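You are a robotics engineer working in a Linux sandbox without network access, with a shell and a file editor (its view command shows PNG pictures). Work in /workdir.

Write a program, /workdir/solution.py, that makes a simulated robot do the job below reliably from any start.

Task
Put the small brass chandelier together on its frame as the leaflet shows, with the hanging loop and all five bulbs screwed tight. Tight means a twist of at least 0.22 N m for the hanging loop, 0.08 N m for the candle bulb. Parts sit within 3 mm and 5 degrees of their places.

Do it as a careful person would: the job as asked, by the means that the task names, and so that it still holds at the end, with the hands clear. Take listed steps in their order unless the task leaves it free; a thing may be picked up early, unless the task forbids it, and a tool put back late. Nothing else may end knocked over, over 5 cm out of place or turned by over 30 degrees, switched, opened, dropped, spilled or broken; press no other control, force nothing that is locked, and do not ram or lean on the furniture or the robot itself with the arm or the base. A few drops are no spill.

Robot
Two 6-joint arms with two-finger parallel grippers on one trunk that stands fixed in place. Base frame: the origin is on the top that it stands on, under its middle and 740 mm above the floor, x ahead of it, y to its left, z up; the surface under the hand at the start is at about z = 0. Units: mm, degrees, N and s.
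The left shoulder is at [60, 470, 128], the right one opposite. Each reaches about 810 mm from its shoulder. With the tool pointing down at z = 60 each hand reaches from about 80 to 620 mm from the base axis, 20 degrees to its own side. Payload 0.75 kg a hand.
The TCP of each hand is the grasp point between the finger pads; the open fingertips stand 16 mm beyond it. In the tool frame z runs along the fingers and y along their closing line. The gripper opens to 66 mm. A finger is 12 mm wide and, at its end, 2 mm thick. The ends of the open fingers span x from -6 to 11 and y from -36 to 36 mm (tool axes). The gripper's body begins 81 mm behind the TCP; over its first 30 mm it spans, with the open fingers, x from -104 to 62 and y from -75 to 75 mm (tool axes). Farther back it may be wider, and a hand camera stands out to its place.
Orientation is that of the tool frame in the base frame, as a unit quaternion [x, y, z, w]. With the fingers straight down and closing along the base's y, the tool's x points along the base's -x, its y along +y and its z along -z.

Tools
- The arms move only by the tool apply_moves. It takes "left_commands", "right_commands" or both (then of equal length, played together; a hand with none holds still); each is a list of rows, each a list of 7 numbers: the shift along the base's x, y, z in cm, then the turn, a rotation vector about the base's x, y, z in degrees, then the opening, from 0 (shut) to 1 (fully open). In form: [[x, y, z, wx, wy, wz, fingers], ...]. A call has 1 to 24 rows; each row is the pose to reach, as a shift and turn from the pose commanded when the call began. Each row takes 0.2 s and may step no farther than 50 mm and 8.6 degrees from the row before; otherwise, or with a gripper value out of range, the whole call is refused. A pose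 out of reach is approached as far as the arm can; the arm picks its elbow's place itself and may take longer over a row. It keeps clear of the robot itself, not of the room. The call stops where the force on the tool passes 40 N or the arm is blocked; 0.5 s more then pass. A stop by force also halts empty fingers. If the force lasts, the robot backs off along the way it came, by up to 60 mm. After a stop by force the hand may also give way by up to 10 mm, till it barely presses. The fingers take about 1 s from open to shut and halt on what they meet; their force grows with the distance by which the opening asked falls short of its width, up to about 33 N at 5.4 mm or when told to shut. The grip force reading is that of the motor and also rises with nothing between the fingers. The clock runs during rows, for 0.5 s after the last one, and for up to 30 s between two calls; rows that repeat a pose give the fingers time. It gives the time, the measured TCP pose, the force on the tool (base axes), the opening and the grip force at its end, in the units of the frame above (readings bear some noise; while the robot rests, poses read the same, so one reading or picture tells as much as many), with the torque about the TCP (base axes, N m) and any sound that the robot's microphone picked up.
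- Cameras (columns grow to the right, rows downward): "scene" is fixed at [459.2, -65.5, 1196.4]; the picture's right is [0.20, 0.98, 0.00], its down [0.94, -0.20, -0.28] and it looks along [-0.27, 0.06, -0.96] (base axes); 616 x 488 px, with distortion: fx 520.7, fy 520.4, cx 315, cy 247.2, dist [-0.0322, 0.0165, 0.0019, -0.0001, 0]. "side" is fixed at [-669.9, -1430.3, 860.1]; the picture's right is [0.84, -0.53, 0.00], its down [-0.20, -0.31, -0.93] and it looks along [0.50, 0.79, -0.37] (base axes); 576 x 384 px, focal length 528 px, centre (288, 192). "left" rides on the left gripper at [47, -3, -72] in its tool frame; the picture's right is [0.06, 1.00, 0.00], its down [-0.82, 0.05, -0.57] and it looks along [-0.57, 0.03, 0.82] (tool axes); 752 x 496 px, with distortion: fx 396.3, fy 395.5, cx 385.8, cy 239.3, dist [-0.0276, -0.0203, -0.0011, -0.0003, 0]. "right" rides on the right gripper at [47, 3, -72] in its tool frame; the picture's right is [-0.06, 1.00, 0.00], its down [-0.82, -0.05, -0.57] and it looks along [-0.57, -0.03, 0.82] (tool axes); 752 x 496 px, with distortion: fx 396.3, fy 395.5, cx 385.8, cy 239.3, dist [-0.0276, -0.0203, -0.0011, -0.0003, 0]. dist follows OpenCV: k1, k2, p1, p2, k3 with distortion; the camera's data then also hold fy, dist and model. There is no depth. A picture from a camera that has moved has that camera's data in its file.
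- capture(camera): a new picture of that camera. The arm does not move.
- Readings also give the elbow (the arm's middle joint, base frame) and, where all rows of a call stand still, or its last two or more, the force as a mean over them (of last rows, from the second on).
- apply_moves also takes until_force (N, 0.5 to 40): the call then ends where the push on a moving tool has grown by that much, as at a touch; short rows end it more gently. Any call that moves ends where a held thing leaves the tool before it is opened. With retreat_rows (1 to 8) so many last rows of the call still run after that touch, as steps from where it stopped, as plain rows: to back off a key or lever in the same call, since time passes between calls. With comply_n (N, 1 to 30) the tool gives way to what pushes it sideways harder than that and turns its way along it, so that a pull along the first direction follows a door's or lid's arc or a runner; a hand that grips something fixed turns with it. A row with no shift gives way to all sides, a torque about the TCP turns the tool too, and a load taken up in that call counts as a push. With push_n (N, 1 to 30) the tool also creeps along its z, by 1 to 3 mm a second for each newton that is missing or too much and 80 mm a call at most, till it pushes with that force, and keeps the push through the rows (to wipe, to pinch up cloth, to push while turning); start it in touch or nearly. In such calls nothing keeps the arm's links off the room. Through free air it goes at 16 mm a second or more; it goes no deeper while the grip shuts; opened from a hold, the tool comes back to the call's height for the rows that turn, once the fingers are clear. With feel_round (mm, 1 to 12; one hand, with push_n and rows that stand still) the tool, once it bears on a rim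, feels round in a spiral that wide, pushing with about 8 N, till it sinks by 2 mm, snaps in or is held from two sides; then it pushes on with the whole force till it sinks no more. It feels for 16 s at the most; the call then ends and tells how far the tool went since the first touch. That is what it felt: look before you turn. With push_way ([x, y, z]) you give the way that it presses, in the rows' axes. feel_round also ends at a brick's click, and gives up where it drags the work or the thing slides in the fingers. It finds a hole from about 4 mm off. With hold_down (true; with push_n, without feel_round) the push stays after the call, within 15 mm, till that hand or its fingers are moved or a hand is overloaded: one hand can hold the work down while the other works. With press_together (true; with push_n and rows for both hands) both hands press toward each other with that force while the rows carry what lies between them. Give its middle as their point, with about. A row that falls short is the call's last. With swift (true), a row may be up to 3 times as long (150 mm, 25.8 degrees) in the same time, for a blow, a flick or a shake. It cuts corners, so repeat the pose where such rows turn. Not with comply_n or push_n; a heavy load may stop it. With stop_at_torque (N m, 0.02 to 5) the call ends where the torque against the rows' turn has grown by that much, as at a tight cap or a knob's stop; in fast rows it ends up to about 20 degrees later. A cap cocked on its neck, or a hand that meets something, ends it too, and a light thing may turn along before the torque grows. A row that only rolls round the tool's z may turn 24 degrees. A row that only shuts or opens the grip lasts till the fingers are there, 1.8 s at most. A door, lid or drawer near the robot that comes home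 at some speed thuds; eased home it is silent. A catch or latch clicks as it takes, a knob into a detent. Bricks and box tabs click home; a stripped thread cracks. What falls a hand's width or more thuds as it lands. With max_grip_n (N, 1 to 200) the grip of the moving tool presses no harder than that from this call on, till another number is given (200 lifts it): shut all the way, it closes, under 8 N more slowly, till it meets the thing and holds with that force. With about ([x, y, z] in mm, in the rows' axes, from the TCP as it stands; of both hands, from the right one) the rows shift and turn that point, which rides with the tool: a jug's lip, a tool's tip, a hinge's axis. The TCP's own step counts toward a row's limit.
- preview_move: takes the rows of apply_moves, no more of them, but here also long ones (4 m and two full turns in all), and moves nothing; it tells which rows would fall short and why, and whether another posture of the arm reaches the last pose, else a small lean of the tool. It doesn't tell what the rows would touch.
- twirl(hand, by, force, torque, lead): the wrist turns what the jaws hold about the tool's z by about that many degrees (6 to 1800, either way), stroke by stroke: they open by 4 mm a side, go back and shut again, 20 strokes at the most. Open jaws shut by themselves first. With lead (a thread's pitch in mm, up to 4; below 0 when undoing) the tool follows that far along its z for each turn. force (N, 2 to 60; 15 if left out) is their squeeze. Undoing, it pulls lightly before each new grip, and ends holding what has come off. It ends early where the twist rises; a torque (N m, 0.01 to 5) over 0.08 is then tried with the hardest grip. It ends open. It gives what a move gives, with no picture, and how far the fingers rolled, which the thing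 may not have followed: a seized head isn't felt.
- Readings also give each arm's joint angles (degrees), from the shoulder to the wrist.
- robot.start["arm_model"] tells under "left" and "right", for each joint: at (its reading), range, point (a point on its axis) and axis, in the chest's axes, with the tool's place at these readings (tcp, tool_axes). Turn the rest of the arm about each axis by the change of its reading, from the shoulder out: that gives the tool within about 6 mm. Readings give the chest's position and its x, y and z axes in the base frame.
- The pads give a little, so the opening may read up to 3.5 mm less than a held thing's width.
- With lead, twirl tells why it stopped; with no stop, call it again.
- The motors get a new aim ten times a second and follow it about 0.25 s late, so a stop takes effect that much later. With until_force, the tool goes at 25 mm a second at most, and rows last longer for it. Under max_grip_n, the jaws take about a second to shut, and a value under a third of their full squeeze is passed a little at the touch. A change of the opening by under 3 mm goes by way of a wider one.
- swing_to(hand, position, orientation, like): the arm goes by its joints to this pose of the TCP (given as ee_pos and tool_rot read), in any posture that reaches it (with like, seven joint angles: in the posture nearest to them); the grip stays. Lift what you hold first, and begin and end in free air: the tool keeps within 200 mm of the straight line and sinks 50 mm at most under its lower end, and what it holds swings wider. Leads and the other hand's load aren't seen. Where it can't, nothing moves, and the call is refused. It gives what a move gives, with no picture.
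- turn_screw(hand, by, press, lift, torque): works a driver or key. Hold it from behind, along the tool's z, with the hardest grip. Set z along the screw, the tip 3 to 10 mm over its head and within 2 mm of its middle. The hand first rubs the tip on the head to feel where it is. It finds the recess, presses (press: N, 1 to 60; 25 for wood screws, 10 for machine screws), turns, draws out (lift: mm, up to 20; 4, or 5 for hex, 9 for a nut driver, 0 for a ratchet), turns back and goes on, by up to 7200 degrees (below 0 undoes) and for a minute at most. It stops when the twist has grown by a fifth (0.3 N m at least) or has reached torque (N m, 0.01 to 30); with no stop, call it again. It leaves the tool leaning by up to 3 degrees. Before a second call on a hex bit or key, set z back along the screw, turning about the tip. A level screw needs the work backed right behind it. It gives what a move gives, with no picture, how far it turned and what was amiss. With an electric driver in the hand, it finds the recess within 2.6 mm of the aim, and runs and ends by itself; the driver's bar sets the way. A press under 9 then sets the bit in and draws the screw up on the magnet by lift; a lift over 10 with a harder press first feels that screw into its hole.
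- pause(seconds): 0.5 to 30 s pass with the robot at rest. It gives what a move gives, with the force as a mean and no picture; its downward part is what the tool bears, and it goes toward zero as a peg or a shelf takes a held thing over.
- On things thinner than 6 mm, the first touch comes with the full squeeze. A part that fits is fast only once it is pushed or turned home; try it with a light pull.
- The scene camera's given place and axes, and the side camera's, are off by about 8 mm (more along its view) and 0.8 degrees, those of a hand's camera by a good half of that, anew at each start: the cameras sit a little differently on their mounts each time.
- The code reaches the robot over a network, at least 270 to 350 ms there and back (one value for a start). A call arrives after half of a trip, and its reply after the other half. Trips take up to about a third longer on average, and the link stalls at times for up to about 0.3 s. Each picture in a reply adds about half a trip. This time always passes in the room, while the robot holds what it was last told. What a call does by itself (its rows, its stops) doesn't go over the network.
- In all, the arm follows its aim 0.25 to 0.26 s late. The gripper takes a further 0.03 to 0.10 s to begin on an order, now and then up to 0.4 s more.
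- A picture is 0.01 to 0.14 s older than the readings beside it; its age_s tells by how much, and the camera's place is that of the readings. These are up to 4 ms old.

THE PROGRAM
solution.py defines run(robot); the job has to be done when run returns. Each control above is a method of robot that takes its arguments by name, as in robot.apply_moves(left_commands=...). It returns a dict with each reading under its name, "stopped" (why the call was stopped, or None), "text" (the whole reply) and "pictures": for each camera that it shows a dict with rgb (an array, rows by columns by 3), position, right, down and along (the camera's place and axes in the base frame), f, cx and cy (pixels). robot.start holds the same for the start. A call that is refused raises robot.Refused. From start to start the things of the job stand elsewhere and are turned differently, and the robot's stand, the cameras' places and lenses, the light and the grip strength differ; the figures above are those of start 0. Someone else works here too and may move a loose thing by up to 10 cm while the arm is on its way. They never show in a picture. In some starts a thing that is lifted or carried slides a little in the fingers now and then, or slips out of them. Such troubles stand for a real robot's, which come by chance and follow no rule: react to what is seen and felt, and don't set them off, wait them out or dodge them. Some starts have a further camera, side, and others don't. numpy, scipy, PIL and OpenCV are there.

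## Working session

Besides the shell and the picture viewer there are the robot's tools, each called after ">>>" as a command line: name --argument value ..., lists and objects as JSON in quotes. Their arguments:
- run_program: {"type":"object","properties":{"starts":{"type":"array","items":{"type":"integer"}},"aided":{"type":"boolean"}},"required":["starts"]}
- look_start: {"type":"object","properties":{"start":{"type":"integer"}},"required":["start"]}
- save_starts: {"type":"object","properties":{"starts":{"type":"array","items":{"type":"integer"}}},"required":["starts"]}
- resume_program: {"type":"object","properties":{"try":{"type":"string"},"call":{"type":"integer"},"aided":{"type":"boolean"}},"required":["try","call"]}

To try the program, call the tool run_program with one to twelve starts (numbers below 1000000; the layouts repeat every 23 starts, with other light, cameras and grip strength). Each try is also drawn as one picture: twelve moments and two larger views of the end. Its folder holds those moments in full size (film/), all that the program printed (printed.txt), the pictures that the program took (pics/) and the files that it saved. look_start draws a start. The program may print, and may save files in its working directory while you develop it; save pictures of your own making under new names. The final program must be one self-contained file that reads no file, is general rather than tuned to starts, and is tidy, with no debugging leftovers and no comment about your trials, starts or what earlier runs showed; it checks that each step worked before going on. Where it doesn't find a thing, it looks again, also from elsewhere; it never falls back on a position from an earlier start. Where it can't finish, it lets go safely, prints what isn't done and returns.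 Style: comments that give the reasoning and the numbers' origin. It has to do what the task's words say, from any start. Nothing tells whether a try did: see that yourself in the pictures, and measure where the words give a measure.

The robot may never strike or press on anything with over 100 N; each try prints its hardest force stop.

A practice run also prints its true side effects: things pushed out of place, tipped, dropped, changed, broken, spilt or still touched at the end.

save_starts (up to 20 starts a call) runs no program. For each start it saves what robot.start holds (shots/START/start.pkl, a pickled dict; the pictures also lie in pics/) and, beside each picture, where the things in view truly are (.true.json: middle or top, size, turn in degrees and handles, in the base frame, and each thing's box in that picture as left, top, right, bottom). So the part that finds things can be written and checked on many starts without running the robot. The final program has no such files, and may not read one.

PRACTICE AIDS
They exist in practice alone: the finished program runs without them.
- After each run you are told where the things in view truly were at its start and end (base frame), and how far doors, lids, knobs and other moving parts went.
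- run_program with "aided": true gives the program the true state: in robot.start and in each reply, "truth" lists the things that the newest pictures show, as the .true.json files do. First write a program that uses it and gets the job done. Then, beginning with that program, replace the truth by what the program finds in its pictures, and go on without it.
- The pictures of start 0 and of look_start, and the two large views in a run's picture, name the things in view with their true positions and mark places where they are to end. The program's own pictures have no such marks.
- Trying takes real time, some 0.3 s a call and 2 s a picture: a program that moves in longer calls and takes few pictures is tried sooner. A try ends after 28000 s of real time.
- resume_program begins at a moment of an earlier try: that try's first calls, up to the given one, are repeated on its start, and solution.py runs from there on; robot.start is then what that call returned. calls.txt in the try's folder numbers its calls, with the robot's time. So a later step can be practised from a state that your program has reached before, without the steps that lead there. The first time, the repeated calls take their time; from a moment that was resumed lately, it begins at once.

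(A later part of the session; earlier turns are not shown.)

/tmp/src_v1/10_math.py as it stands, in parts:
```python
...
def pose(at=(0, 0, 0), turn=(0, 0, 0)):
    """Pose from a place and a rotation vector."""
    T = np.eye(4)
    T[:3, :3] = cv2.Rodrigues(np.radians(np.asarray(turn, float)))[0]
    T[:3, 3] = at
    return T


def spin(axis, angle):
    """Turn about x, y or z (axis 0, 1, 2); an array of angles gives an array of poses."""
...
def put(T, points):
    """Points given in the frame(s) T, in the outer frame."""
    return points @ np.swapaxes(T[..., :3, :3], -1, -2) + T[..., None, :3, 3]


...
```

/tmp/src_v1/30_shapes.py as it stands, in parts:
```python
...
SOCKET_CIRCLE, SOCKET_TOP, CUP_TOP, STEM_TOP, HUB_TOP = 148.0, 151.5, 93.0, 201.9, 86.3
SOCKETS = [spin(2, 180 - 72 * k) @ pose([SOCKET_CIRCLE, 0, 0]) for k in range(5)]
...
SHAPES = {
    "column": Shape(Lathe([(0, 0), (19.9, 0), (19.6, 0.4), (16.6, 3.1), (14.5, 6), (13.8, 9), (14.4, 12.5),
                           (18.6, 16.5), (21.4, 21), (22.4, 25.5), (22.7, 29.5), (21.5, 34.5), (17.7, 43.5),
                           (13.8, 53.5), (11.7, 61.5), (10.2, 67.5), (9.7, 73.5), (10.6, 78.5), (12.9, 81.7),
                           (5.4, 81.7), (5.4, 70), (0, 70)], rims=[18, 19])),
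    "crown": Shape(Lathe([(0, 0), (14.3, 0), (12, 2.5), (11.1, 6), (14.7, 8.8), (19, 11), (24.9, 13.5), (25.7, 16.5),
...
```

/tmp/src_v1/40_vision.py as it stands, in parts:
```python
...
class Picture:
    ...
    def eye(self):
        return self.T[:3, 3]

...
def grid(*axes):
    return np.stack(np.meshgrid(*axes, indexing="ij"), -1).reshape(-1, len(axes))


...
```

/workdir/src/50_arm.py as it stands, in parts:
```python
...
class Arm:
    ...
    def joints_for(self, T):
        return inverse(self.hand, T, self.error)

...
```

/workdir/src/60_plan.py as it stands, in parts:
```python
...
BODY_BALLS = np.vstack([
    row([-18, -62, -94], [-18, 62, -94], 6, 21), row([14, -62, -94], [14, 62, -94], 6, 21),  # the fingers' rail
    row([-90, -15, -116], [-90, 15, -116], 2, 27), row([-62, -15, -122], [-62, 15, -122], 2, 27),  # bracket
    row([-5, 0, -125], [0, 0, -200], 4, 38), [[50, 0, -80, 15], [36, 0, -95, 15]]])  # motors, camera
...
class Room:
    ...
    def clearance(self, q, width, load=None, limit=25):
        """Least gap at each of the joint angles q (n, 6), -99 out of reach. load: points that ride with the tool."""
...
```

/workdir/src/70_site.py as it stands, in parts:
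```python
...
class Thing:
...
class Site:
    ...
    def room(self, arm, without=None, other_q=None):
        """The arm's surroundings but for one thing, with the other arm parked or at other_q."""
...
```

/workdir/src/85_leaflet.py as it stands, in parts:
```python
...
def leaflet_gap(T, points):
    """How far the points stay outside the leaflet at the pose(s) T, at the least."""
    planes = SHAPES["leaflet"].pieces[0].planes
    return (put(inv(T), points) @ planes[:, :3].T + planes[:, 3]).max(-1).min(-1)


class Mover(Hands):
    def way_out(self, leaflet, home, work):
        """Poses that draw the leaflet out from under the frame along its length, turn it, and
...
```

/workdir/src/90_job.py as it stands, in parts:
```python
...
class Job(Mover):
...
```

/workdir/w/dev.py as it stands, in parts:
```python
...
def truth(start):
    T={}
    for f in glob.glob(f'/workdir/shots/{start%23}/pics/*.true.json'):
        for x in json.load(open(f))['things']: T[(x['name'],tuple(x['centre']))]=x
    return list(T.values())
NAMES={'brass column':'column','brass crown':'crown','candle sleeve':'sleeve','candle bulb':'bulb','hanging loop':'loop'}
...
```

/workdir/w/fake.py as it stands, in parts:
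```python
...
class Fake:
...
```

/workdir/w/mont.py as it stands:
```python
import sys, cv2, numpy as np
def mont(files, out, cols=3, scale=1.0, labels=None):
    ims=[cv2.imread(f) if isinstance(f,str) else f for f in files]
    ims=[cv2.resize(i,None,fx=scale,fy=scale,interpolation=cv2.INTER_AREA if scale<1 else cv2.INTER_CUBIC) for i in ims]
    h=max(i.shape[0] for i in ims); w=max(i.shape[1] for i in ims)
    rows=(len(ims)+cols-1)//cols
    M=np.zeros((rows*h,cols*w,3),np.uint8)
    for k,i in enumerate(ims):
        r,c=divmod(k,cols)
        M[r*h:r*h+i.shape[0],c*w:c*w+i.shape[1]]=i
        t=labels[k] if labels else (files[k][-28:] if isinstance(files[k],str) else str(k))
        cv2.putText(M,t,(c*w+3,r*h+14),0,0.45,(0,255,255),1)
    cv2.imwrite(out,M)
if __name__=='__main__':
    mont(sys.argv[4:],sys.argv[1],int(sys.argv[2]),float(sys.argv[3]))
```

```bash
cd /workdir; cat src/80_hands*
```

```text
# ---------------------------------------------------------- handling a part

# How a part is gripped: at which height over its foot, how far along the fingers, how wide it is
# there, with what force, and the hand's best pitch. At 45 degrees the hand's camera looks level
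# and sees both the part's foot and what it is to go on; from higher up it sees a part's rim as an
# ellipse, which tells its tilt.
Grip = namedtuple("Grip", "height depth width force pitch")
GRIPS = {"column": Grip(28, 6, 45, 200, 45), "crown": Grip(18, 6, 51, 200, 35), "loop": Grip(34, 1, 6.6, 200, 45),
         "sleeve": Grip(40, 6, 24, 20, 30), "bulb": Grip(46, 6, 34, 15, 20)}
# How a part is screwed: the thread's lead, the hand's pitches to choose from, the grip, the twist
# that counts as tight, and the opening on the way back. The twist is twice the one asked for,
# since the joints' friction shows in its reading; the grip lets the fingers slip soon beyond it.
Thread = namedtuple("Thread", "lead pitches force twist opening")
THREADS = {"loop": Thread(1.5, (45, 50, 55), 26, 0.45, 66), "bulb": Thread(2.54, (0, 10, 20, 30, 45), 25, 0.22, 56)}
YAWS = np.arange(-180, 180, 7.5)
FIRST_TURN, LAST_TURN = 60, 15  # to start a thread, and to try whether it is tight


class Place:
    """Where a part goes: its pose when it is home, and the heights of its foot when it meets the
    stem or socket and when it will sink no farther without being turned."""

    def __init__(self, name, kind, seat, mouth, rest):
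        self.name, self.kind, self.seat, self.mouth, self.rest = name, kind, seat, mouth, rest
        self.thing, self.done, self.tried = None, False, []

    def at(self, z):
        return raised(self.seat, z - self.seat[2, 3])


def grip_on(kind, yaw, pitch, shallower=0):
    """The tool's pose in the frame of the part that it grips."""
    grip = GRIPS[kind]
    return pose([0, 0, grip.height]) @ hand_pose(yaw, pitch) @ pose([-1, 0, -grip.depth - shallower])


def open_for(kind):
    return min(FULL_WIDTH, max(GRIPS[kind].width, 24) + 22)


def raised(T, height):
    return pose([0, 0, height]) @ T


def drawn_back(tool, share=1.0):
    """The tool on its way from a grip: back along the fingers, and a little up."""
    return raised(tool, 15 * share) @ pose([0, 0, -55 * share])


def rate(room, tools, width):
    """How good each chain of tool poses (a list of arrays of poses) is: clear of things and of the
    joints' ends. Below 0 it can't be done."""
    q = room.arm.joints_for(np.stack(tools, -3))
    slack = np.minimum(q - JOINT_LOW, JOINT_HIGH - q).min((-1, -2))
    ok = (slack > 1) & (abs(np.diff(q, axis=-2)).max((-1, -2)) < 70)
    gap = np.full(ok.shape, -99.0)
    gap[ok] = room.clearance(q[ok].reshape(-1, 6), width, limit=14).reshape(-1, len(tools)).min(1)
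    return np.where(gap > 2, gap + 0.3 * np.minimum(slack, 25), -99)


class Hands(Search):
    """Picking a part up, putting it on and screwing it down."""

    # -- picking up

    def rate_place(self, arm, place, in_hand):
        """Rates, for each of YAWS, putting on a part that is held so (in_hand may be an array of poses)."""
        def tool(z, turn=0):
            return place.at(z) @ spin(2, YAWS - turn) @ inv(in_hand)[..., None, :, :]

        turns = np.linspace(0, FIRST_TURN, 4) if place.kind in THREADS else [0]
        chain = [tool(place.mouth + 25), tool(place.mouth), *[tool(place.rest, turn) for turn in turns]]
        return rate(self.room(arm), chain + [drawn_back(chain[-1], 0.5), drawn_back(chain[-1])], open_for(place.kind))

    def grips_for(self, arm, place):
        """Every way for the arm to pick up a part for the place: its score, the part, its pose and the grip."""
        kind, pitches = place.kind, span(65, 5.0)
        placing = self.rate_place(arm, place, inv(grip_on(kind, 0, pitches))).max(1)
        placing -= 0.15 * abs(pitches - GRIPS[kind].pitch)
        k, yaw = grid(np.flatnonzero(placing > -50), [-180, 0] if kind == "loop" else YAWS).T
        k = k.astype(int)
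        for thing in [thing for thing in self.things if thing.kind == kind and not thing.place and len(k)]:
            room = self.room(arm, thing)
            # A sleeve goes on either way up. A shallow grip is less firm, but keeps the fingertips
            # off the table beside a part that lies, and off the arm's foot.
            flip = pose(thing.shape.middle) @ spin(0, 180) @ pose(-thing.shape.middle)
            for T in [thing.T, thing.T @ flip] if kind == "sleeve" and thing.T[2, 2] < 0.9 else [thing.T]:
                for shallower in (0, 5):
                    grips = grip_on(kind, yaw, pitches[k], shallower)
                    tools = T @ grips
                    way = [drawn_back(tools), drawn_back(tools, 0.5), tools, raised(tools, 25), raised(tools, 50)]
                    score = placing[k] + rate(room, way, open_for(kind)) - shallower
                    for failed in place.tried:  # within some 25 degrees of a grip that came to nothing
                        score -= 20 * (np.linalg.norm((tools - failed)[:, :3] * [100, 100, 100, 1], axis=(1, 2)) < 60)
                    yield score.max(), arm, thing, T, grips[score.argmax()]

    def choose_grip(self, place):
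        """The arm, part and grip with which a part is best both picked up and put in this place."""
        ways = [way for arm in self.arms for way in self.grips_for(arm, place) if way[0] > -50]
        if not ways:
            raise Trouble(f"neither hand finds a grip on the {place.kind}")
        _, arm, thing, thing.T, grip = max(ways, key=lambda way: way[0])
        place.tried.append(thing.T @ grip)
        note("GRIP", place.name, arm.hand, thing.T[:3, 3], "up", thing.T[2, 2], "pitch", angle_between(grip[:3, 2], -UP) * -np.sign(grip[2, 0]), "depth", put(inv(grip), np.array([[0, 0, GRIPS[thing.kind].height]]))[0, 2], "score", max(way[0] for way in ways))  #DBG
        return arm, thing, grip

    def spot(self, arm, thing):
        """Measures a part anew from close by, and tells whether it is there."""
        picture, others = arm.picture(), [(FRAME, self.frame), *self.blockers(thing)]
        pivot = pose(self.middle(thing))
        tries = pivot @ poses(grid(span(6, 1.5), span(6, 1.5), span(4.5, 1.5), [0], [0], [0])) @ inv(pivot) @ thing.T
        starts = thing.T, tries[match(picture, thing.shape, thing.T, tries, 2.5, others)[0].argmax()]
        fit = max([Fit([picture], thing.shape, T, pivot, [4, 4, 2, 1, 1, 5], (8, 6, 4, 3, 3), others, guess=thing.T)
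                   for T in starts], key=lambda fit: fit.hits)
        note(" spot", between(thing.T, fit.T), fit.seen, round(fit.share, 2), picture=picture, T=fit.T, thing=thing)  #DBG
        there = fit.share > 0.45 and fit.hits > 25
        if there:
            thing.T = fit.T
        return there

    def measure_held(self, arm, picture):
        """Measures how the part sits in the fingers. It may have slid along the pads and swung between them."""
        thing, tool = arm.held, picture.T @ inv(arm.lens(arm.error))
        guess, pivot = tool @ thing.in_hand, tool @ pose([1, 0, GRIPS[thing.kind].depth])
        shifts = pivot @ poses(grid(span(7.5, 1.5), span(3, 0.75), span(7.5, 1.5), [0], [0], [0])) @ inv(pivot)
        starts = [shifts[match(picture, thing.shape, T, shifts @ T, 2.5)[0].argmax()] @ T
                  for T in pivot @ spin(1, span(20, 4)) @ inv(pivot) @ guess]

        def slide(fit):
            return between(np.eye(4), inv(pivot) @ fit.T @ inv(guess) @ pivot)

        # Of fits that are about as good, the one with the least slide is the likeliest.
        fit = max([Fit([picture], thing.shape, T, pivot, [3, 1.5, 3, 1, 2, 3], (8, 6, 4, 3, 3)) for T in [guess, *starts]],
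                  key=lambda fit: fit.share - 0.012 * np.linalg.norm(slide(fit)))
        note(" held", slide(fit), fit.seen, round(fit.share, 2), picture=picture, T=fit.T, thing=thing)  #DBG
        thing.in_hand = inv(tool) @ fit.T
        if fit.share < 0.4:
            raise Trouble(f"the {thing.kind} does not sit in the fingers as it should")

    def reach_for(self, arm, thing, tool, width):
        """Takes the open fingers round a part; tool() gives their pose from what is known of the part.
        A loose one is looked at twice on the way, as someone may move it at any time."""
        self.park(self.other(arm))
        self.travel(arm, arm.joints_for(drawn_back(tool())))
        arm.grip(width)
        if not self.spot(arm, thing) and not thing.place:
            raise Lost(thing)
        arm.follow(arm.straight(tool()), speed=15)
        there = self.spot(arm, thing) or thing.place
        if there:
            arm.settle(tool(), 1.2)
        if not there or np.linalg.norm(between(arm.tool, tool())[:3]) > 5:
            self.withdraw(arm)
            raise Trouble(f"the {arm.hand} hand does not get to the {thing.kind}") if there else Lost(thing)

    def withdraw(self, arm):
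        arm.follow(arm.straight(drawn_back(arm.tool)), speed=15)

    def pick(self, arm, thing, grip):
        kind = thing.kind
        self.reach_for(arm, thing, lambda: thing.T @ grip, open_for(kind))
        arm.shut(GRIPS[kind].force)
        note(" shut", arm.width, between(thing.T @ grip, arm.tool))  #DBG
        if not -4 < arm.width - GRIPS[kind].width < 3:
            self.let_go(arm, kind)
            raise Lost(thing)
        thing.in_hand, thing.picked_from = inv(arm.tool) @ thing.T, thing.T
        arm.held, arm.held_width = thing, arm.width
        arm.follow(arm.straight(raised(arm.tool, 50)), speed=15)
        self.measure_held(arm, arm.picture())

    def let_go(self, arm, kind):
        arm.relax()
        arm.held = None
        arm.grip(open_for(kind))
        self.withdraw(arm)

    def put_back(self, arm):
        """Sets the held part down where it was picked up."""
        thing = arm.held
        tool = thing.picked_from @ inv(thing.in_hand)
        self.travel(arm, arm.joints_for(raised(tool, 50)))
        arm.follow(arm.straight(raised(tool, 20)), speed=15)
        arm.settle(raised(tool, 18))
        arm.follow(arm.straight(raised(tool, -2)), speed=5, touching=True)
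        thing.T = thing.picked_from
        self.let_go(arm, thing.kind)

    # -- putting on

    def put_on(self, arm, place):
        """Takes the held part to its place, lowers it till it rests, starts its thread if it has one, and lets go."""
        thing, seat = arm.held, place.seat
        score = self.rate_place(arm, place, thing.in_hand)
        if score.max() < 0:
            raise Trouble(f"the {arm.hand} hand can't bring the {thing.kind} to its place")
        yaw = YAWS[(np.roll(score, 1) + 10 * score + np.roll(score, -1)).argmax()]

        def tool(z, turn=0):
            return raised(seat, z - place.seat[2, 3]) @ spin(2, yaw - turn) @ inv(thing.in_hand)

        def height():
            return (arm.tool @ thing.in_hand)[2, 3] - seat[2, 3] + place.seat[2, 3]

        def tell(tag):  #DBG
            F = arm.tool @ thing.in_hand; note("  ", tag, np.r_[(F - seat)[:2, 3], height() - place.mouth], "tilt", F[:2, 2] * 57.3, "F", arm.force, "w", arm.width)  #DBG

        self.travel(arm, arm.joints_for(tool(place.mouth + 25)))
        for _ in range(5):
            arm.follow(arm.straight(tool(place.mouth + 14)), speed=10)
            picture = arm.picture()
            self.measure_held(arm, picture)
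            self.sight_frame(picture)
            # What is left of the arm's errors at this very place shows as a small shift of the frame.
            fit = Fit([picture], FRAME, self.frame, place.at(place.mouth), [1, 1, 1, 0.3, 0.3, 0.3], (4, 3, 2), self.blockers())
            seat = fit.T @ inv(self.frame) @ place.seat
            note(" local", between(place.seat, seat), fit.seen, round(fit.share, 2), picture=picture, T=fit.T)  #DBG
            arm.follow(arm.straight(tool(place.mouth + 5)), speed=10)
            arm.settle(tool(place.mouth + 4), 0.6, thing.in_hand[:3, 3])
            tell("over")  #DBG
            arm.follow(arm.straight(tool(place.mouth - 8)), speed=5, touching=True)
            tell("down")  #DBG
            if height() > place.mouth - 3:
                arm.feel_round()
                tell("felt")  #DBG
            if place.kind in THREADS:
                # Turned a little under light pressure, a part that has taken the thread resists a pull.
                arm.follow(arm.straight(tool(place.rest - 5)), speed=5, touching=True)
                arm.follow(arm.joints_for(tool(place.rest - 5, np.linspace(0, FIRST_TURN, 15))), touching=True)
                low = height()
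                tell("turned")  #DBG
                arm.follow(arm.straight(tool(low + 10, FIRST_TURN)), speed=5, touching=True)
                tell("pulled")  #DBG
                if height() < low + 4:
                    break
            elif height() < place.mouth - 3:
                arm.follow(arm.straight(tool(place.rest - 4)), speed=10, touching=True)
                tell("home")  #DBG
                if height() < place.rest + 15:  # if it binds this far down, it slides home once it is let go
                    break
        else:
            arm.follow(arm.straight(tool(place.mouth + 25)), speed=10)
            raise Trouble(f"the {thing.kind} does not go on")
        thing.place, place.thing = place, thing
        thing.T = place.at(place.rest) @ spin(2, yaw - FIRST_TURN)
        self.let_go(arm, place.kind)

    # -- screwing

    def choose_stroke(self, place):
        """The arm that can give the part the longest clockwise turn: that angle, and the hand's yaw and pitch at its start."""
        best = (0, None)
        for arm in sorted(self.arms, key=lambda arm: -abs(arm.q - self.parked(arm)).max()):
            room = self.room(arm, place.thing)
            for pitch in THREADS[place.kind].pitches:
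                low, high = (place.at(z) @ grip_on(place.kind, YAWS, pitch) for z in (place.seat[2, 3], place.rest))
                free = rate(room, [low, np.roll(high, 1, 0)], FULL_WIDTH) > 7
                starts = np.flatnonzero(rate(room, [high, drawn_back(high, 0.5), drawn_back(high)], FULL_WIDTH) > 0)
                for first in starts:
                    angle = 7.5 * np.argmin(np.r_[np.roll(free[::-1], first + 1), False])
                    # Another pitch or the other arm has to be clearly better.
                    if angle > best[0] + (0 if best[1] is arm and best[3] == pitch else 15):
                        best = (angle, arm, YAWS[first], pitch)
        if best[0] < 3 * LAST_TURN:
            raise Trouble(f"neither hand has room to turn the {place.kind}")
        note(" stroke", best[0], best[1].hand, *best[2:])  #DBG
        return best

    def screw(self, place):
        """Turns the part stroke by stroke till it is tight."""
        thing, kind, thread = place.thing, place.kind, THREADS[place.kind]
        angle, arm, first, pitch = self.choose_stroke(place)
        last = first - angle + LAST_TURN

        def tool(yaw):
            return place.at(np.clip(thing.T[2, 3], place.seat[2, 3], place.rest)) @ grip_on(kind, yaw, pitch)

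        def sweep(start, end, **options):
            return arm.follow(arm.joints_for(tool(np.linspace(start, end, int(abs(end - start) / 4) + 2)[1:])), **options)

        def yaw_of(T):
            """The yaw of a hand that closes along T's y."""
            x, y, _ = place.seat[:3, :3].T @ T[:3, 1]
            return (np.degrees(np.arctan2(-x, y)) - last + 20) % 360 + last - 20

        def tight(yaw):
            """Turns on in small steps. One high reading may be chance, so it takes two."""
            high = 0
            for turn in range(3, LAST_TURN + 1, 3):
                sweep(yaw, yaw - turn, touching=True)
                note("   try", turn, arm.moment * 100, arm.width, yaw_of(arm.tool) - yaw)  #DBG
                high += arm.moment[2] > thread.twist
                if high == 2:
                    return True

        # The fingers take the loop's ring by its flat sides; shutting, they turn it the last few degrees.
        yaw = min(first, (yaw_of(thing.T) - last) % 180 + last) if kind == "loop" else first
        self.reach_for(arm, thing, lambda: tool(yaw), thread.opening)
        turns = (place.rest - place.seat[2, 3]) / thread.lead
        for _ in range(int(1.6 * turns * 360 / (first - last)) + 4):
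            arm.shut(thread.force)
            note("  shut", arm.width, between(tool(yaw), arm.tool), arm.moment * 100)  #DBG
            if arm.width > GRIPS[kind].width + 3 and tight(yaw):
                break
            stopped = sweep(yaw, last, touching=True, stop_at_torque=0.6 * thread.twist)
            start, yaw = yaw, yaw_of(arm.tool)
            note("  swept", start, yaw, between(tool(yaw), arm.tool), arm.force, arm.moment * 100, arm.width)  #DBG
            if (stopped or arm.moment[2] > 0.6 * thread.twist) and tight(yaw):
                break
            thing.T = raised(thing.T, -thread.lead * (start - yaw) / 360)
            arm.relax()
            arm.grip(thread.opening)
            sweep(yaw_of(arm.tool), first)
            yaw = first
            arm.settle(tool(yaw), 2)
        else:
            self.let_go(arm, kind)
            raise Trouble(f"the {kind} does not get tight")
        thing.T = place.seat @ spin(2, yaw_of(arm.tool))
        self.let_go(arm, kind)
        return arm
```

```bash
cd /workdir; cat w/mk.py w/xl2.py w/fake.py w/dev.py w/ed.py w/kp.py; cat /tmp/t12.py; cat /tmp/t3.py; ls runs | tail -5
```

```text
# mk.py [experiment.py|-] [state.pkl]  : debug build ; mk.py final : tidy build
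import sys,glob,json,pickle,numpy as np
src=''.join(open(f).read() for f in sorted(glob.glob('/workdir/src/[0-9]*.py')))
if sys.argv[1:]==['final']:
    out=''.join(l for l in src.splitlines(True) if '#DBG' not in l)
else:
    S=json.loads(json.dumps(pickle.load(open(sys.argv[2],'rb')),default=lambda a:a.tolist())) if len(sys.argv)>2 else None
    out=src+'\n'+open('/workdir/w/xl2.py').read()+f'STATE={S!r}\n'+(open(sys.argv[1]).read() if sys.argv[1:] and sys.argv[1]!='-' else '')
    if S: print('resume at',S['n'])
open('/workdir/solution.py','w').write(out); compile(out,'solution.py','exec')
import pickle,time as _time
np.set_printoptions(precision=1,suppress=True,linewidth=220)
np.set_printoptions(legacy='1.25')
NAMES={'brass column':'column','brass crown':'crown','candle sleeve':'sleeve','candle bulb':'bulb','hanging loop':'loop','leaflet':'leaflet','bulb holder':'holder'}
LOG=[]; KEPT=[]; SPY=[None]
def _f(x):
    if isinstance(x,(float,np.floating)): return str(round(float(x),2))
    if isinstance(x,tuple): return '('+' '.join(map(_f,x))+')'
    return str(x)
def note(*a,picture=None,T=None,thing=None):
    s=SPY[0]; txt=' '.join(map(_f,a)); tag=''
    if picture is not None:
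        KEPT.append(dict(tag=txt,hand=picture.arm.hand,n=s.n,shot=picture.shot,T=picture.T,given=picture.given,tool=picture.T@inv(picture.arm.lens(picture.arm.error)),width=picture.arm.width,fit=T,kind=thing.kind if thing else 'frame')); tag=f'[k{len(KEPT)-1}]'
    if thing is not None and s.truth:
        c=put(T,thing.shape.middle[None])[0]; L=[t for t in s.truth if NAMES.get(t['name'])==thing.kind]
        if L: t=min(L,key=lambda t:np.linalg.norm(t['centre']-c)); tag+=f" est-truth {c-t['centre']} tilt {t['tilt']}"
    print(s.n,txt,tag)
_develop=Arm.develop
def _dev(self,shot):
    p=_develop(self,shot); p.shot=SPY[0].shots; return p
Arm.develop=_dev
_run=globals().get('run')
def run(robot):
    t0=_time.process_time()
    try: (globals().get('xrun') or _run)(Spy(robot))
    finally: pickle.dump(LOG,open('log.pkl','wb')); pickle.dump(KEPT,open('kept.pkl','wb')); print('cpu',round(_time.process_time()-t0),'calls',SPY[0].n)
class Spy:
    def __init__(s,robot): s.r=robot; s.start=robot.start; s.Refused=robot.Refused; s.n=0; s.shots=0; s.truth=robot.start.get('truth'); SPY[0]=s
    def __getattr__(s,name):
        def f(**kw):
            s.n+=1; r=getattr(s.r,name)(**kw); s.shots+=name=='capture'
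            LOG.append(dict(n=s.n,name=name,kw=kw,r={k:v for k,v in r.items() if k!='pictures'}))
            if name=='capture': s.truth=r.get('truth')
            if r.get('stopped'): print('  STOP',s.n,r['stopped'][:200])
            for l in r['text'].split('\n'):
                if not l.startswith(('time','left_','right_','chest','left joints','right joints','stops so far','stopped')) and name!='capture': print('  TEXT',s.n,l[:200])
            return r
        return f
def resume(sp,cls,fx=300):
    P={h:sp.r.capture(camera=h)['pictures'][h] for h in HANDS}; sp.start=dict(sp.r.pause(seconds=.5),pictures=P)
    s=cls(sp); s.frame=s.first_frame=np.array(STATE.get('frame',pose([fx,10,0]))); s.frame_fixed=True; s.floor=0; sp.n=STATE['n']+3
    for k,T,H in STATE['things']: t=Thing(k,np.array(T)); t.in_hand=None if H is None else np.array(H); s.things.append(t)
    for i,a in enumerate(s.arms):
        a.error=np.array(STATE['err'][i]); a.view=a.develop(P[a.hand])
        if 'aim' in STATE:
            a.aim=np.array(STATE['aim'][i]); a.opening=STATE['opening'][i]; a.held=None if STATE['held'][i] is None else s.things[STATE['held'][i]]
    s.margin=lambda a:20
    s.sight_frame=lambda p:True
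    return s
def dump(s,name):
    pickle.dump(dict(frame=s.frame.tolist(),err=[a.error.tolist() for a in s.arms],things=[(t.kind,t.T.tolist(),None if t.in_hand is None else t.in_hand.tolist()) for t in s.things],n=s.robot.n,
      aim=[a.aim.tolist() for a in s.arms],opening=[a.opening for a in s.arms],held=[s.things.index(a.held) if a.held else None for a in s.arms]),open(name+'.pkl','wb')); print('MARK',name,s.robot.n)
def truth_of(s,arm,kind,near):
    arm.picture(); L=[t for t in s.robot.truth or [] if NAMES.get(t['name'])==kind]
    if L: t=min(L,key=lambda t:np.linalg.norm(t['centre']-near)); print('   truth',{k:v for k,v in t.items() if k not in('box','name','size')})
def park(s,a):
    sg=1 if a.hand=='left' else -1
    s.travel(a,a.joints_for(pose([200,sg*330,330])@hand_pose(-sg*45,25)))
# kinematic stand-in for the robot, to catch plain bugs offline
from dev import *
class Fake:
    class Refused(Exception): pass
    def __init__(s,start):
        s.start=pickle.load(open(f'/workdir/shots/{start}/start.pkl','rb')); s.r={k:v for k,v in s.start.items() if k!='pictures'}
        s.T={h:read_pose(h,s.r) for h in HANDS}; s.mount={h:inv(s.T[h])@camera_pose(s.start['pictures'][h]) for h in HANDS}; s.n=0; s.rows=0; s.q={h:inverse(h,s.T[h]) for h in HANDS}; s.r['text']='time'
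    def apply_moves(s,**kw):
        s.n+=1; s.r=dict(s.r)
        for h in HANDS:
            if h+'_commands' in kw:
                rows=np.array(kw[h+'_commands']); assert 1<=len(rows)<=24; s.rows+=len(rows)
                P=[s.T[h]]+[moved(s.T[h],r[:6]*[10,10,10,1,1,1]) for r in rows]
                for a,b in zip(P,P[1:]):
                    d=between(a,b); assert np.linalg.norm(d[:3])<50 and np.linalg.norm(d[3:])<8.6,d
                for U in P: a=inverse(h,U); s.q[h]=np.clip(s.q[h],a-PLAY*1.1,a+PLAY*1.1)
                s.T[h]=P[-1]; T=forward(h,s.q[h]); q=s.q[h]*([-1,1,1,-1,1,-1] if h=='left' else 1)
                s.r[h+'_ee_pos']=T[:3,3]; s.r[h+'_tool_rot']=Rotation.from_matrix(T[:3,:3]).as_quat(); s.r[h+'_joint angles']=np.insert(q,2,0); s.r[h+'_grip_width']=rows[-1,6]*66
        return s.r
    def pause(s,seconds): return s.r
    def capture(s,camera):
        p=dict(s.start['pictures'][camera])
        if camera in HANDS:
            C=forward(camera,s.q[camera])@s.mount[camera]; p.update(position=C[:3,3],right=C[:3,0],down=C[:3,1],along=C[:3,2])
        return dict(pictures={camera:p},text='')
import pickle,sys,json,glob,os,time; sys.path.insert(0,'/workdir/w')
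from mont import mont
for _f in sorted(glob.glob('/workdir/src/[0-9]*.py')): exec(compile(open(_f).read(),_f,'exec'))
np.set_printoptions(precision=2,suppress=True,linewidth=220)
def shot(f):
    d=json.load(open(f+'.json')); d['rgb']=cv2.imread(f+'.png')[...,::-1].copy(); return d
def draw(pic,rgb,items,s=1,gamma=.7,others=()):
    im=(255*(rgb[...,::-1]/255)**gamma).astype(np.uint8); im[pic.free<.5]=(im[pic.free<.5]*[1,.8,.8]+[50,0,0]).clip(0,255)
    im=cv2.resize(im,None,fx=s,fy=s,interpolation=cv2.INTER_CUBIC)
    for shape,T in items:
        X,t=pic.outline(shape,T,others,4)
        if not len(X): continue
        u,n=pic.crossing(X,t); k=(abs(u-300).max(1)<500); u=u[k]; n=n[k]
        if not len(u): continue
        d,st=pic.edges(u,n,3)
        for p,dd,ss in zip(u,d,st): cv2.circle(im,tuple(np.round(((p+.5)*s-.5)*16).astype(int)),14,(0,255,0) if abs(dd)<1.2 and ss>3 else (0,0,255),-1,cv2.LINE_AA,4)
    return im
def truth(start):
    T={}
    for f in glob.glob(f'/workdir/shots/{start%23}/pics/*.true.json'):
        for x in json.load(open(f))['things']: T[(x['name'],tuple(x['centre']))]=x
    return list(T.values())
NAMES={'brass column':'column','brass crown':'crown','candle sleeve':'sleeve','candle bulb':'bulb','hanging loop':'loop'}
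def note(*a,**k): pass
def sub(p,*pairs):
    p='/workdir/src/'+p; s=open(p).read()
    for a,b in pairs:
        assert a in s,(p,a); s=s.replace(a,b,1)
    open(p,'w').write(s)
def cut(p,a,b,new):
    p='/workdir/src/'+p; s=open(p).read(); i=s.index(a); j=s.index(b,i) if b else len(s); open(p,'w').write(s[:i]+new+s[j:])
# kp.py run k k k ... : draws kept pictures with their fits
from dev import *
def kept(run):
    K=pickle.load(open(f'/workdir/runs/{run}/kept.pkl','rb'))
    fs=[f for f in sorted(glob.glob(f'/workdir/runs/{run}/pics/*.json')) if 'true' not in f]; J=[json.load(open(f)) for f in fs]
    def get(k):
        d=K[k]; i=np.argmin([np.linalg.norm(j['position']-d['given'][:3,3])+100*np.linalg.norm(j['along']-d['given'][:3,2]) for j in J])
        sh=shot(fs[i][:-5]); p=Picture(sh); p.rgb=sh['rgb']; p.T=d['T']; p.file=fs[i]
        for side in (-1,1): p.blank(put(d['tool'],(FINGER+[0,d['width']/2,0])*[1,side,1]),4)
        return p,d
    return K,get
if __name__=='__main__':
    K,get=kept(sys.argv[1]); ims=[]
    for k in sys.argv[2:]:
        p,d=get(int(k)); im=draw(p,p.rgb,[(SHAPES.get(d['kind'],FRAME),d['fit'])]); cv2.putText(im,k+d['tag'][:60],(5,15),0,.5,(255,255,255)); ims.append(im)
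    if len(ims)%2: ims.append(ims[0]*0)
    cv2.imwrite('/tmp/a.png',np.vstack([np.hstack(ims[i:i+2]) for i in range(0,len(ims),2)]))
import sys; sys.path.insert(0,'/workdir/w')
from fake import *
import dev; dev.note=lambda *a,**k: print('  ',*[round(x,2) if isinstance(x,float) else x for x in a])
for st in map(int,sys.argv[1:]):
    s=Job(Fake(st)); s.frame=pose([350 if st in(9,12) else 300,10,0]); s.floor=0; s.margin=lambda a:20
    for t in truth(st):
        k=NAMES.get(t['name'],t['name'].split()[-1]); c=np.array(t['centre']); yaw=t['yaw']
        if abs(c[1])>540 or k not in SHAPES: continue
        s.things.append(Thing(k,pose([c[0],c[1],8 if k=='bulb' else 0],[0,0,yaw])))
    lf=[t for t in s.things if t.kind=='leaflet'][0]
    def fl(p): s.things.append(lf); return lf
    s.find_leaflet=fl
    s.park(s.right); s.park(s.left)
    try: s.make_room()
    except Trouble as e: print(e); continue
    for pl in s.places()[3:]:
        if np.linalg.norm(pl.seat[:2,3]-[420,-77])<30:
          try:
            a,t,g=s.choose_grip(pl); t.place=pl; pl.thing=t; t.T=pl.seat
            if pl.kind in THREADS: s.choose_stroke(pl)
          except Trouble as e: print('  !!!!',pl.name,e)
import sys; sys.path.insert(0,'/workdir/w')
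from fake import *
import dev; dev.note=lambda *a,**k: print('  ',*[round(x,2) if isinstance(x,float) else x for x in a])
# plans all grips and strokes on the true layouts
for st in map(int,sys.argv[1:]):
    s=Job(Fake(st)); s.frame=pose([350 if st in(9,12) else 300,10,0]); s.floor=0
    for t in truth(st):
        k=NAMES.get(t['name'],t['name'].split()[-1]); c=np.array(t['centre']); yaw=t.get('yaw',t.get('turn'))
        if abs(c[1])>540 or k not in SHAPES: continue
        if t.get('tilt',0)>45: T=pose([c[0],c[1],12],[0,0,yaw])@spin(1,90)@pose([0,0,-29])
        else: T=pose([c[0],c[1],8 if k=='bulb' else 0],[0,0,yaw])
        s.things.append(Thing(k,T))
    print(st,s.missing()); t0=time.time()
    for pl in s.places():
        try:
            a,t,g=s.choose_grip(pl); t.place=pl; pl.thing=t; t.T=pl.seat
            if pl.kind in THREADS: s.choose_stroke(pl)
        except Trouble as e: print('  !!!!',pl.name,e)
    print('time',time.time()-t0)
025_start19
026_start19
027_start0
028_start15
028_start7
```

```bash
cd /workdir; ls shots/15/pics; python3 w/mont.py /tmp/a.png 2 1.3 shots/15/pics/000_scene.png shots/7/pics/000_scene.png; python3 - <<'E'
import sys; sys.path.insert(0,'w')
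from dev import *
for s in range(23):
    for t in truth(s):
        if t['name']=='leaflet': print(s,t['centre'],t['yaw'])
E
```

```text
000_left.json
000_left.png
000_left.true.json
000_right.json
000_right.png
000_right.true.json
000_scene.json
000_scene.png
000_scene.true.json
000_side.json
000_side.png
000_side.true.json
0 [547.0, -286.0, 133.0] -90.0
1 [541.0, -263.0, 133.0] -92.0
2 [526.0, -257.0, 133.0] -96.0
3 [541.0, -288.0, 133.0] -87.0
4 [525.0, -285.0, 133.0] -97.0
5 [536.0, -262.0, 133.0] -98.0
6 [513.0, -296.0, 133.0] -89.0
7 [436.0, -280.0, 133.0] -78.0
8 [546.0, -247.0, 133.0] -86.0
9 [563.0, -288.0, 133.0] -89.0
10 [547.0, -251.0, 133.0] -91.0
11 [517.0, -238.0, 133.0] -98.0
12 [594.0, -196.0, 133.0] -91.0
13 [481.0, -244.0, 133.0] -99.0
14 [547.0, -206.0, 133.0] -87.0
15 [457.0, -236.0, 133.0] -77.0
16 [525.0, -234.0, 133.0] -99.0
17 [476.0, -222.0, 133.0] -109.0
18 [513.0, -288.0, 133.0] -92.0
19 [552.0, -263.0, 133.0] -89.0
20 [536.0, -259.0, 133.0] -98.0
21 [557.0, -287.0, 133.0] -88.0
22 [487.0, -187.0, 133.0] -107.0
```

View /tmp/a.png

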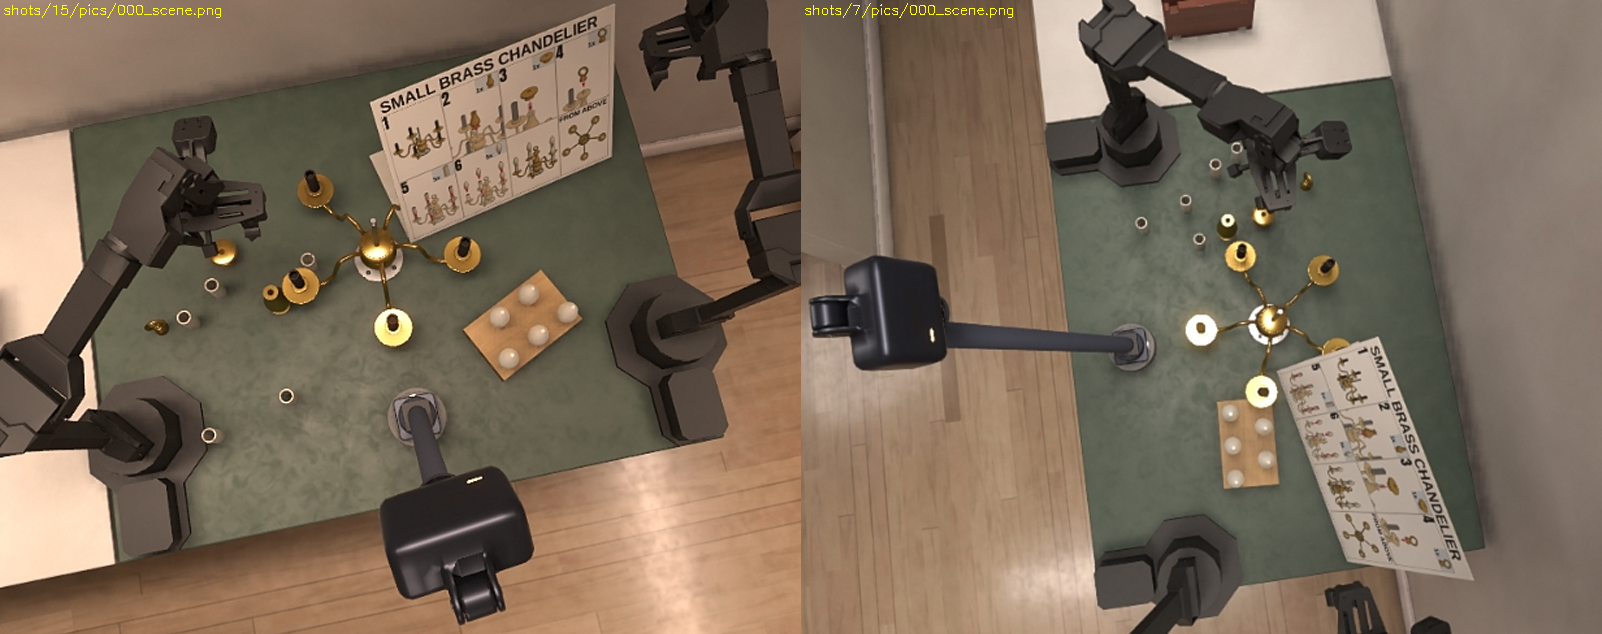

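```bash
cd /workdir; export OMP_NUM_THREADS=1; cat > /tmp/t13.py <<'E'
import sys; sys.path.insert(0,'/workdir/w')
from fake import *
import dev; dev.note=lambda *a,**k: print('  ',*[round(x,2) if isinstance(x,float) else x for x in a])
for st in map(int,sys.argv[1:]):
    s=Job(Fake(st)); s.frame=pose([350 if st in(9,12) else 300,10,0]); s.floor=0; s.margin=lambda a:20
    for t in truth(st):
        k=NAMES.get(t['name'],t['name'].split()[-1]); c=np.array(t['centre']); yaw=t['yaw']
        if abs(c[1])>540 or k not in SHAPES: continue
        s.things.append(Thing(k,pose([c[0],c[1],8 if k=='bulb' else 0],[0,0,yaw])))
    leaflet=[t for t in s.things if t.kind=='leaflet'][0]
    work = put(s.frame @ np.array(SOCKETS), grid([0], [0], np.arange(CUP_TOP, 260, 20))).reshape(-1, 3)
    way,end=s.way_out(leaflet,leaflet.T,work)
    G=grid(np.arange(90, 280, 40), np.arange(0, 70, 15), [0, 180])
    grips = np.array([BOARD @ pose([end * 185, 0, height]) @ spin(1, -end * (90 + tilt)) @ spin(2, roll) for height, tilt, roll in G])
    body=leaflet_gap(np.eye(4), put(grips, BODY_BALLS[:, :3]))
    chain = [leaflet.T @ grips @ pose([0, 0, -65]), *(np.array([leaflet.T, *way[3::4]])[:, None] @ grips), way[-1] @ grips @ pose([0, 0, -65])]
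    q=s.right.joints_for(np.stack(chain,-3))
    for g,b,qq,c in zip(G,body,q,np.stack(chain,-3)):
        print(g,round(b),qq.min(0).round(),qq.max(0).round(),s.room(s.right,leaflet).clearance(qq,66).round())
E
python3 /tmp/t13.py 15 | head -60
```

```text
   leaflet way 100 [ 30.51  -9.89   0.     0.     0.   -22.  ] 38.96 7.97
[90  0  0] 55 [-38.  32.  73.  62.  97.  53.] [-20.  53. 121.  75. 123.  72.] [-32. -32. -32. -59. -58. -42. -32. -32. -32.]
[ 90   0 180] 55 [ -38.   32.   73.   62.   97. -127.] [ -20.   53.  121.   75.  123. -108.] [-25.  21. -10. -59. -58. -42.   1.  21. -20.]
[90 15  0] 39 [-36.  27.  69.  51.  91.  61.] [-17.  50. 117.  65. 120.  73.] [ -9.  -2.  -2. -47. -50. -39.  -2.  -2. -16.]
[ 90  15 180] 61 [ -36.   27.   69.   51.   91. -119.] [ -17.   50.  117.   65.  120. -107.] [ -9.  25.   2. -47. -50. -39.   4.  25. -16.]
[90 30  0] 19 [-32.  23.  66.  39.  88.  67.] [-14.  47. 112.  54. 118.  76.] [ 23.  25.  25. -23. -29. -23.  21.  25.   6.]
[ 90  30 180] 30 [ -32.   23.   66.   39.   88. -113.] [ -14.   47.  112.   54.  118. -104.] [ 23.  25.  25. -23. -29. -23.  21.  25.   6.]
[90 45  0] 0 [-27.  20.  66.  28.  86.  70.] [-10.  43. 107.  42. 115.  82.] [25. 25. 25.  4.  3.  6. 25. 25. 25.]
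[ 90  45 180] -7 [ -27.   20.   66.   28.   86. -110.] [-10.  43. 107.  42. 115. -98.] [25. 25. 25. 13.  3.  6. 25. 25. 25.]
[90 60  0] 0 [-21.  19.  64.  16.  86.  70.] [ -5.  39. 102.  30. 114.  90.] [25. 25. 25. 17. 18. 25. 25. 25. 25.]
[ 90  60 180] -15 [ -21.   19.   64.   16.   86. -110.] [ -5.  39. 102.  30. 114. -90.] [25. 25. 25. 25. 25. 25. 25. 25. 25.]
[130   0   0] 55 [-37.  28.  69.  66.  99.  61.] [-18.  51. 118.  77. 124.  79.] [-21.   4.  -6. -99. -57. -45.  -2.   4. -23.]
[130   0 180] 55 [ -37.   28.   69.   66.   99. -119.] [ -18.   51.  118.   77.  124. -101.] [-21.  25.  -6. -99. -57. -45.  -2.  25. -23.]
[130  15   0] 39 [-34.  24.  63.  55.  94.  68.] [-16.  50. 112.  66. 124.  80.] [ -5.  25.   6. -99. -49. -42.   1.  25. -19.]
[130  15 180] 61 [ -34.   24.   63.   55.   94. -112.] [ -16.   50.  112.   66.  124. -100.] [ -5.  25.   6. -99. -49. -42.   1.  25. -19.]
[130  30   0] 19 [-31.  21.  58.  43.  92.  73.] [-13.  47. 106.  54. 123.  83.] [ 25.  25.  25. -19. -29. -26.  18.  25.   3.]
[130  30 180] 30 [ -31.   21.   58.   43.   92. -107.] [-13.  47. 106.  54. 123. -97.] [ 25.  25.  25. -19. -29. -26.  18.  25.   3.]
[130  45   0] 0 [-26.  19.  55.  30.  91.  76.] [ -9.  45. 100.  42. 122.  87.] [25. 25. 25.  8.  4.  3. 25. 25. 25.]
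[130  45 180] -1 [ -26.   19.   55.   30.   91. -104.] [ -9.  45. 100.  42. 122. -93.] [25. 25. 25. 17.  4.  3. 25. 25. 25.]
[130  60   0] 0 [-20.  19.  50.  17.  93.  73.] [ -4.  41.  95.  30. 123.  94.] [25. 25. 25. 21. 18. 23. 25. 25. 25.]
[130  60 180] -6 [ -20.   19.   50.   17.   93. -107.] [ -4.  41.  95.  30. 123. -86.] [25. 25. 25. 25. 25. 25. 25. 25. 25.]
[170   0   0] 55 [-36.  25.  63.  70. 100.  68.] [-17.  51. 113.  79. 126.  88.] [-17.  25.  -2. -99. -56. -48.  -5.  25. -25.]
[170   0 180] 55 [ -36.   25.   63.   70.  100. -112.] [-17.  51. 113.  79. 126. -92.] [-17.  25.  -2. -99. -56. -48.  -5.  25. -25.]
[170  15   0] 39 [-33.  22.  54.  58.  97.  75.] [-15.  50. 106.  67. 127.  88.] [-99.  25.  10. -99. -49. -45.  -1.  25. -21.]
[170  15 180] 61 [ -33.   22.   54.   58.   97. -105.] [-15.  50. 106.  67. 127. -92.] [-99.  25.  10. -99. -49. -45.  -1.  25. -21.]
[170  30   0] 19 [-30.  20.  47.  47.  96.  79.] [-12.  50.  99.  55. 128.  92.] [-99.  25.  25. -99. -28. -28.  15.  25.   0.]
[170  30 180] 30 [ -30.   20.   47.   47.   96. -101.] [-12.  50.  99.  55. 128. -88.] [-99.  25.  25. -99. -28. -28.  15.  25.   0.]
[170  45   0] 0 [-25.  19.  38.  35.  97.  82.] [ -8.  48.  92.  43. 130.  94.] [-99.  25.  25. -99.   4.  -0.  25.  25.  25.]
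[170  45 180] 15 [-25.  19.  38.  35.  97. -98.] [ -8.  48.  92.  43. 130. -86.] [-99.  25.  25. -99.   4.  -0.  25.  25.  25.]
[170  60   0] 0 [-20.  20.  27.  20.  99.  78.] [ -3.  48.  86.  31. 135.  99.] [-99.  25.  25. -99.  19.  20.  25.  25.  25.]
[170  60 180] 6 [ -20.   20.   27.   20.   99. -102.] [ -3.  48.  86.  31. 135. -81.] [-99.  25.  25. -99.  25.  25.  25.  25.  25.]
[210   0   0] 55 [-34.  22.  55.  74. 101.  76.] [-16.  51. 108.  81. 127.  97.] [-13.  25.   2. -99. -56. -51.  -7.  25. -28.]
[210   0 180] 55 [ -34.   22.   55.   74.  101. -104.] [-16.  51. 108.  81. 127. -83.] [-13.  25.   2. -99. -56. -51.  -7.  25. -28.]
[210  15   0] 39 [-32.  21.  43.  62.  99.  82.] [-14.  53. 100.  68. 130.  99.] [-99.  25. -99. -99. -48. -48.  -4.  25. -24.]
[210  15 180] 61 [-32.  21.  43.  62.  99. -98.] [-14.  53. 100.  68. 130. -81.] [-99.  25. -99. -99. -48. -48.  -4.  25. -24.]
[210  30   0] 19 [-29.  20.  28.  51. 100.  86.] [-11.  56.  92.  61. 135. 106.] [-99.  25. -99. -99. -27. -31.  12.  25.  -3.]
[210  30 180] 30 [-29.  20.  28.  51. 100. -94.] [-11.  56.  92.  61. 135. -74.] [-99.  25. -99. -99. -27. -31.  12.  25.  -3.]
[210  45   0] 4 [-25.  21.  11.  38. 102.  89.] [ -7.  61.  83.  54. 142. 112.] [-99.  25. -99. -99.   5.  -3.  25.  25.  25.]
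[210  45 180] 17 [-25.  21.  11.  38. 102. -91.] [ -7.  61.  83.  54. 142. -68.] [-99.  25. -99. -99.   5.  -3.  25.  25.  25.]
[210  60   0] 6 [-19.  22.  11.  25. 106.  87.] [ -3.  58.  76.  36. 144. 104.] [-99. -99. -99. -99. -99.  18.  25.  25.  25.]
[210  60 180] 12 [-19.  22.  11.  25. 106. -93.] [ -3.  58.  76.  36. 144. -76.] [-99. -99. -99. -99. -99.  25.  25.  25.  25.]
[250   0   0] 55 [-33.  21.  44.  77. 101.  84.] [-15.  53. 102.  85. 127. 108.] [-99.  25.   6. -99. -55. -54. -10.  25. -31.]
[250   0 180] 55 [-33.  21.  44.  77. 101. -96.] [-15.  53. 102.  85. 127. -72.] [-99.  25.   6. -99. -55. -54. -10.  25. -31.]
[250  15   0] 39 [-32.  21.  16.  66. 101.  89.] [-13.  63.  92.  82. 133. 121.] [-99.  25. -99. -99. -48. -50.  -7.  25. -27.]
[250  15 180] 61 [-32.  21.  16.  66. 101. -91.] [-13.  63.  92.  82. 133. -59.] [-99.  25. -99. -99. -48. -50.  -7.  25. -27.]
[250  30   0] 24 [-28.  21.  11.  54. 104.  93.] [-11.  61.  83.  72. 139. 122.] [-99. -99. -99. -99. -99. -34.   9.  25.  -5.]
[250  30 180] 46 [-28.  21.  11.  54. 104. -87.] [-11.  61.  83.  72. 139. -58.] [-99. -99. -99. -99. -99. -34.   9.  25.  -5.]
[250  45   0] 30 [-24.  23.  11.  42. 108.  95.] [ -7.  58.  73.  57. 144. 116.] [-99. -99. -99. -99. -99.  -6.  25.  25.  25.]
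[250  45 180] 29 [-24.  23.  11.  42. 108. -85.] [ -7.  58.  73.  57. 144. -64.] [-99. -99. -99. -99. -99.  -6.  25.  25.  25.]
[250  60   0] 18 [-19.  26.  11.  29. 114.  93.] [ -2.  56.  63.  39. 145. 114.] [-99. -99. -99. -99. -99.  15.  25.  25. -99.]
[250  60 180] 19 [-19.  26.  11.  29. 114. -87.] [ -2.  56.  63.  39. 145. -66.] [-99. -99. -99. -99. -99.  25.  25.  25. -99.]
```

```bash
cd /workdir; python3 w/mont.py /tmp/a.png 5 0.6 $(for s in $(seq 0 22); do ls shots/$s/pics/000_side.png 2>/dev/null; done); python3 - <<'E'
import sys; sys.path.insert(0,'w')
from dev import *
for s in range(23):
    print(s,[(t['name'],t['centre']) for t in truth(s) if t['name'] not in NAMES and t['name'] not in('leaflet','bulb holder') and 'frame' not in t['name']])
E
```

```text
0 []
1 []
2 []
3 []
4 []
5 []
6 []
7 []
8 []
9 []
10 []
11 []
12 []
13 []
14 []
15 []
16 []
17 []
18 []
19 []
20 []
21 []
22 []
```

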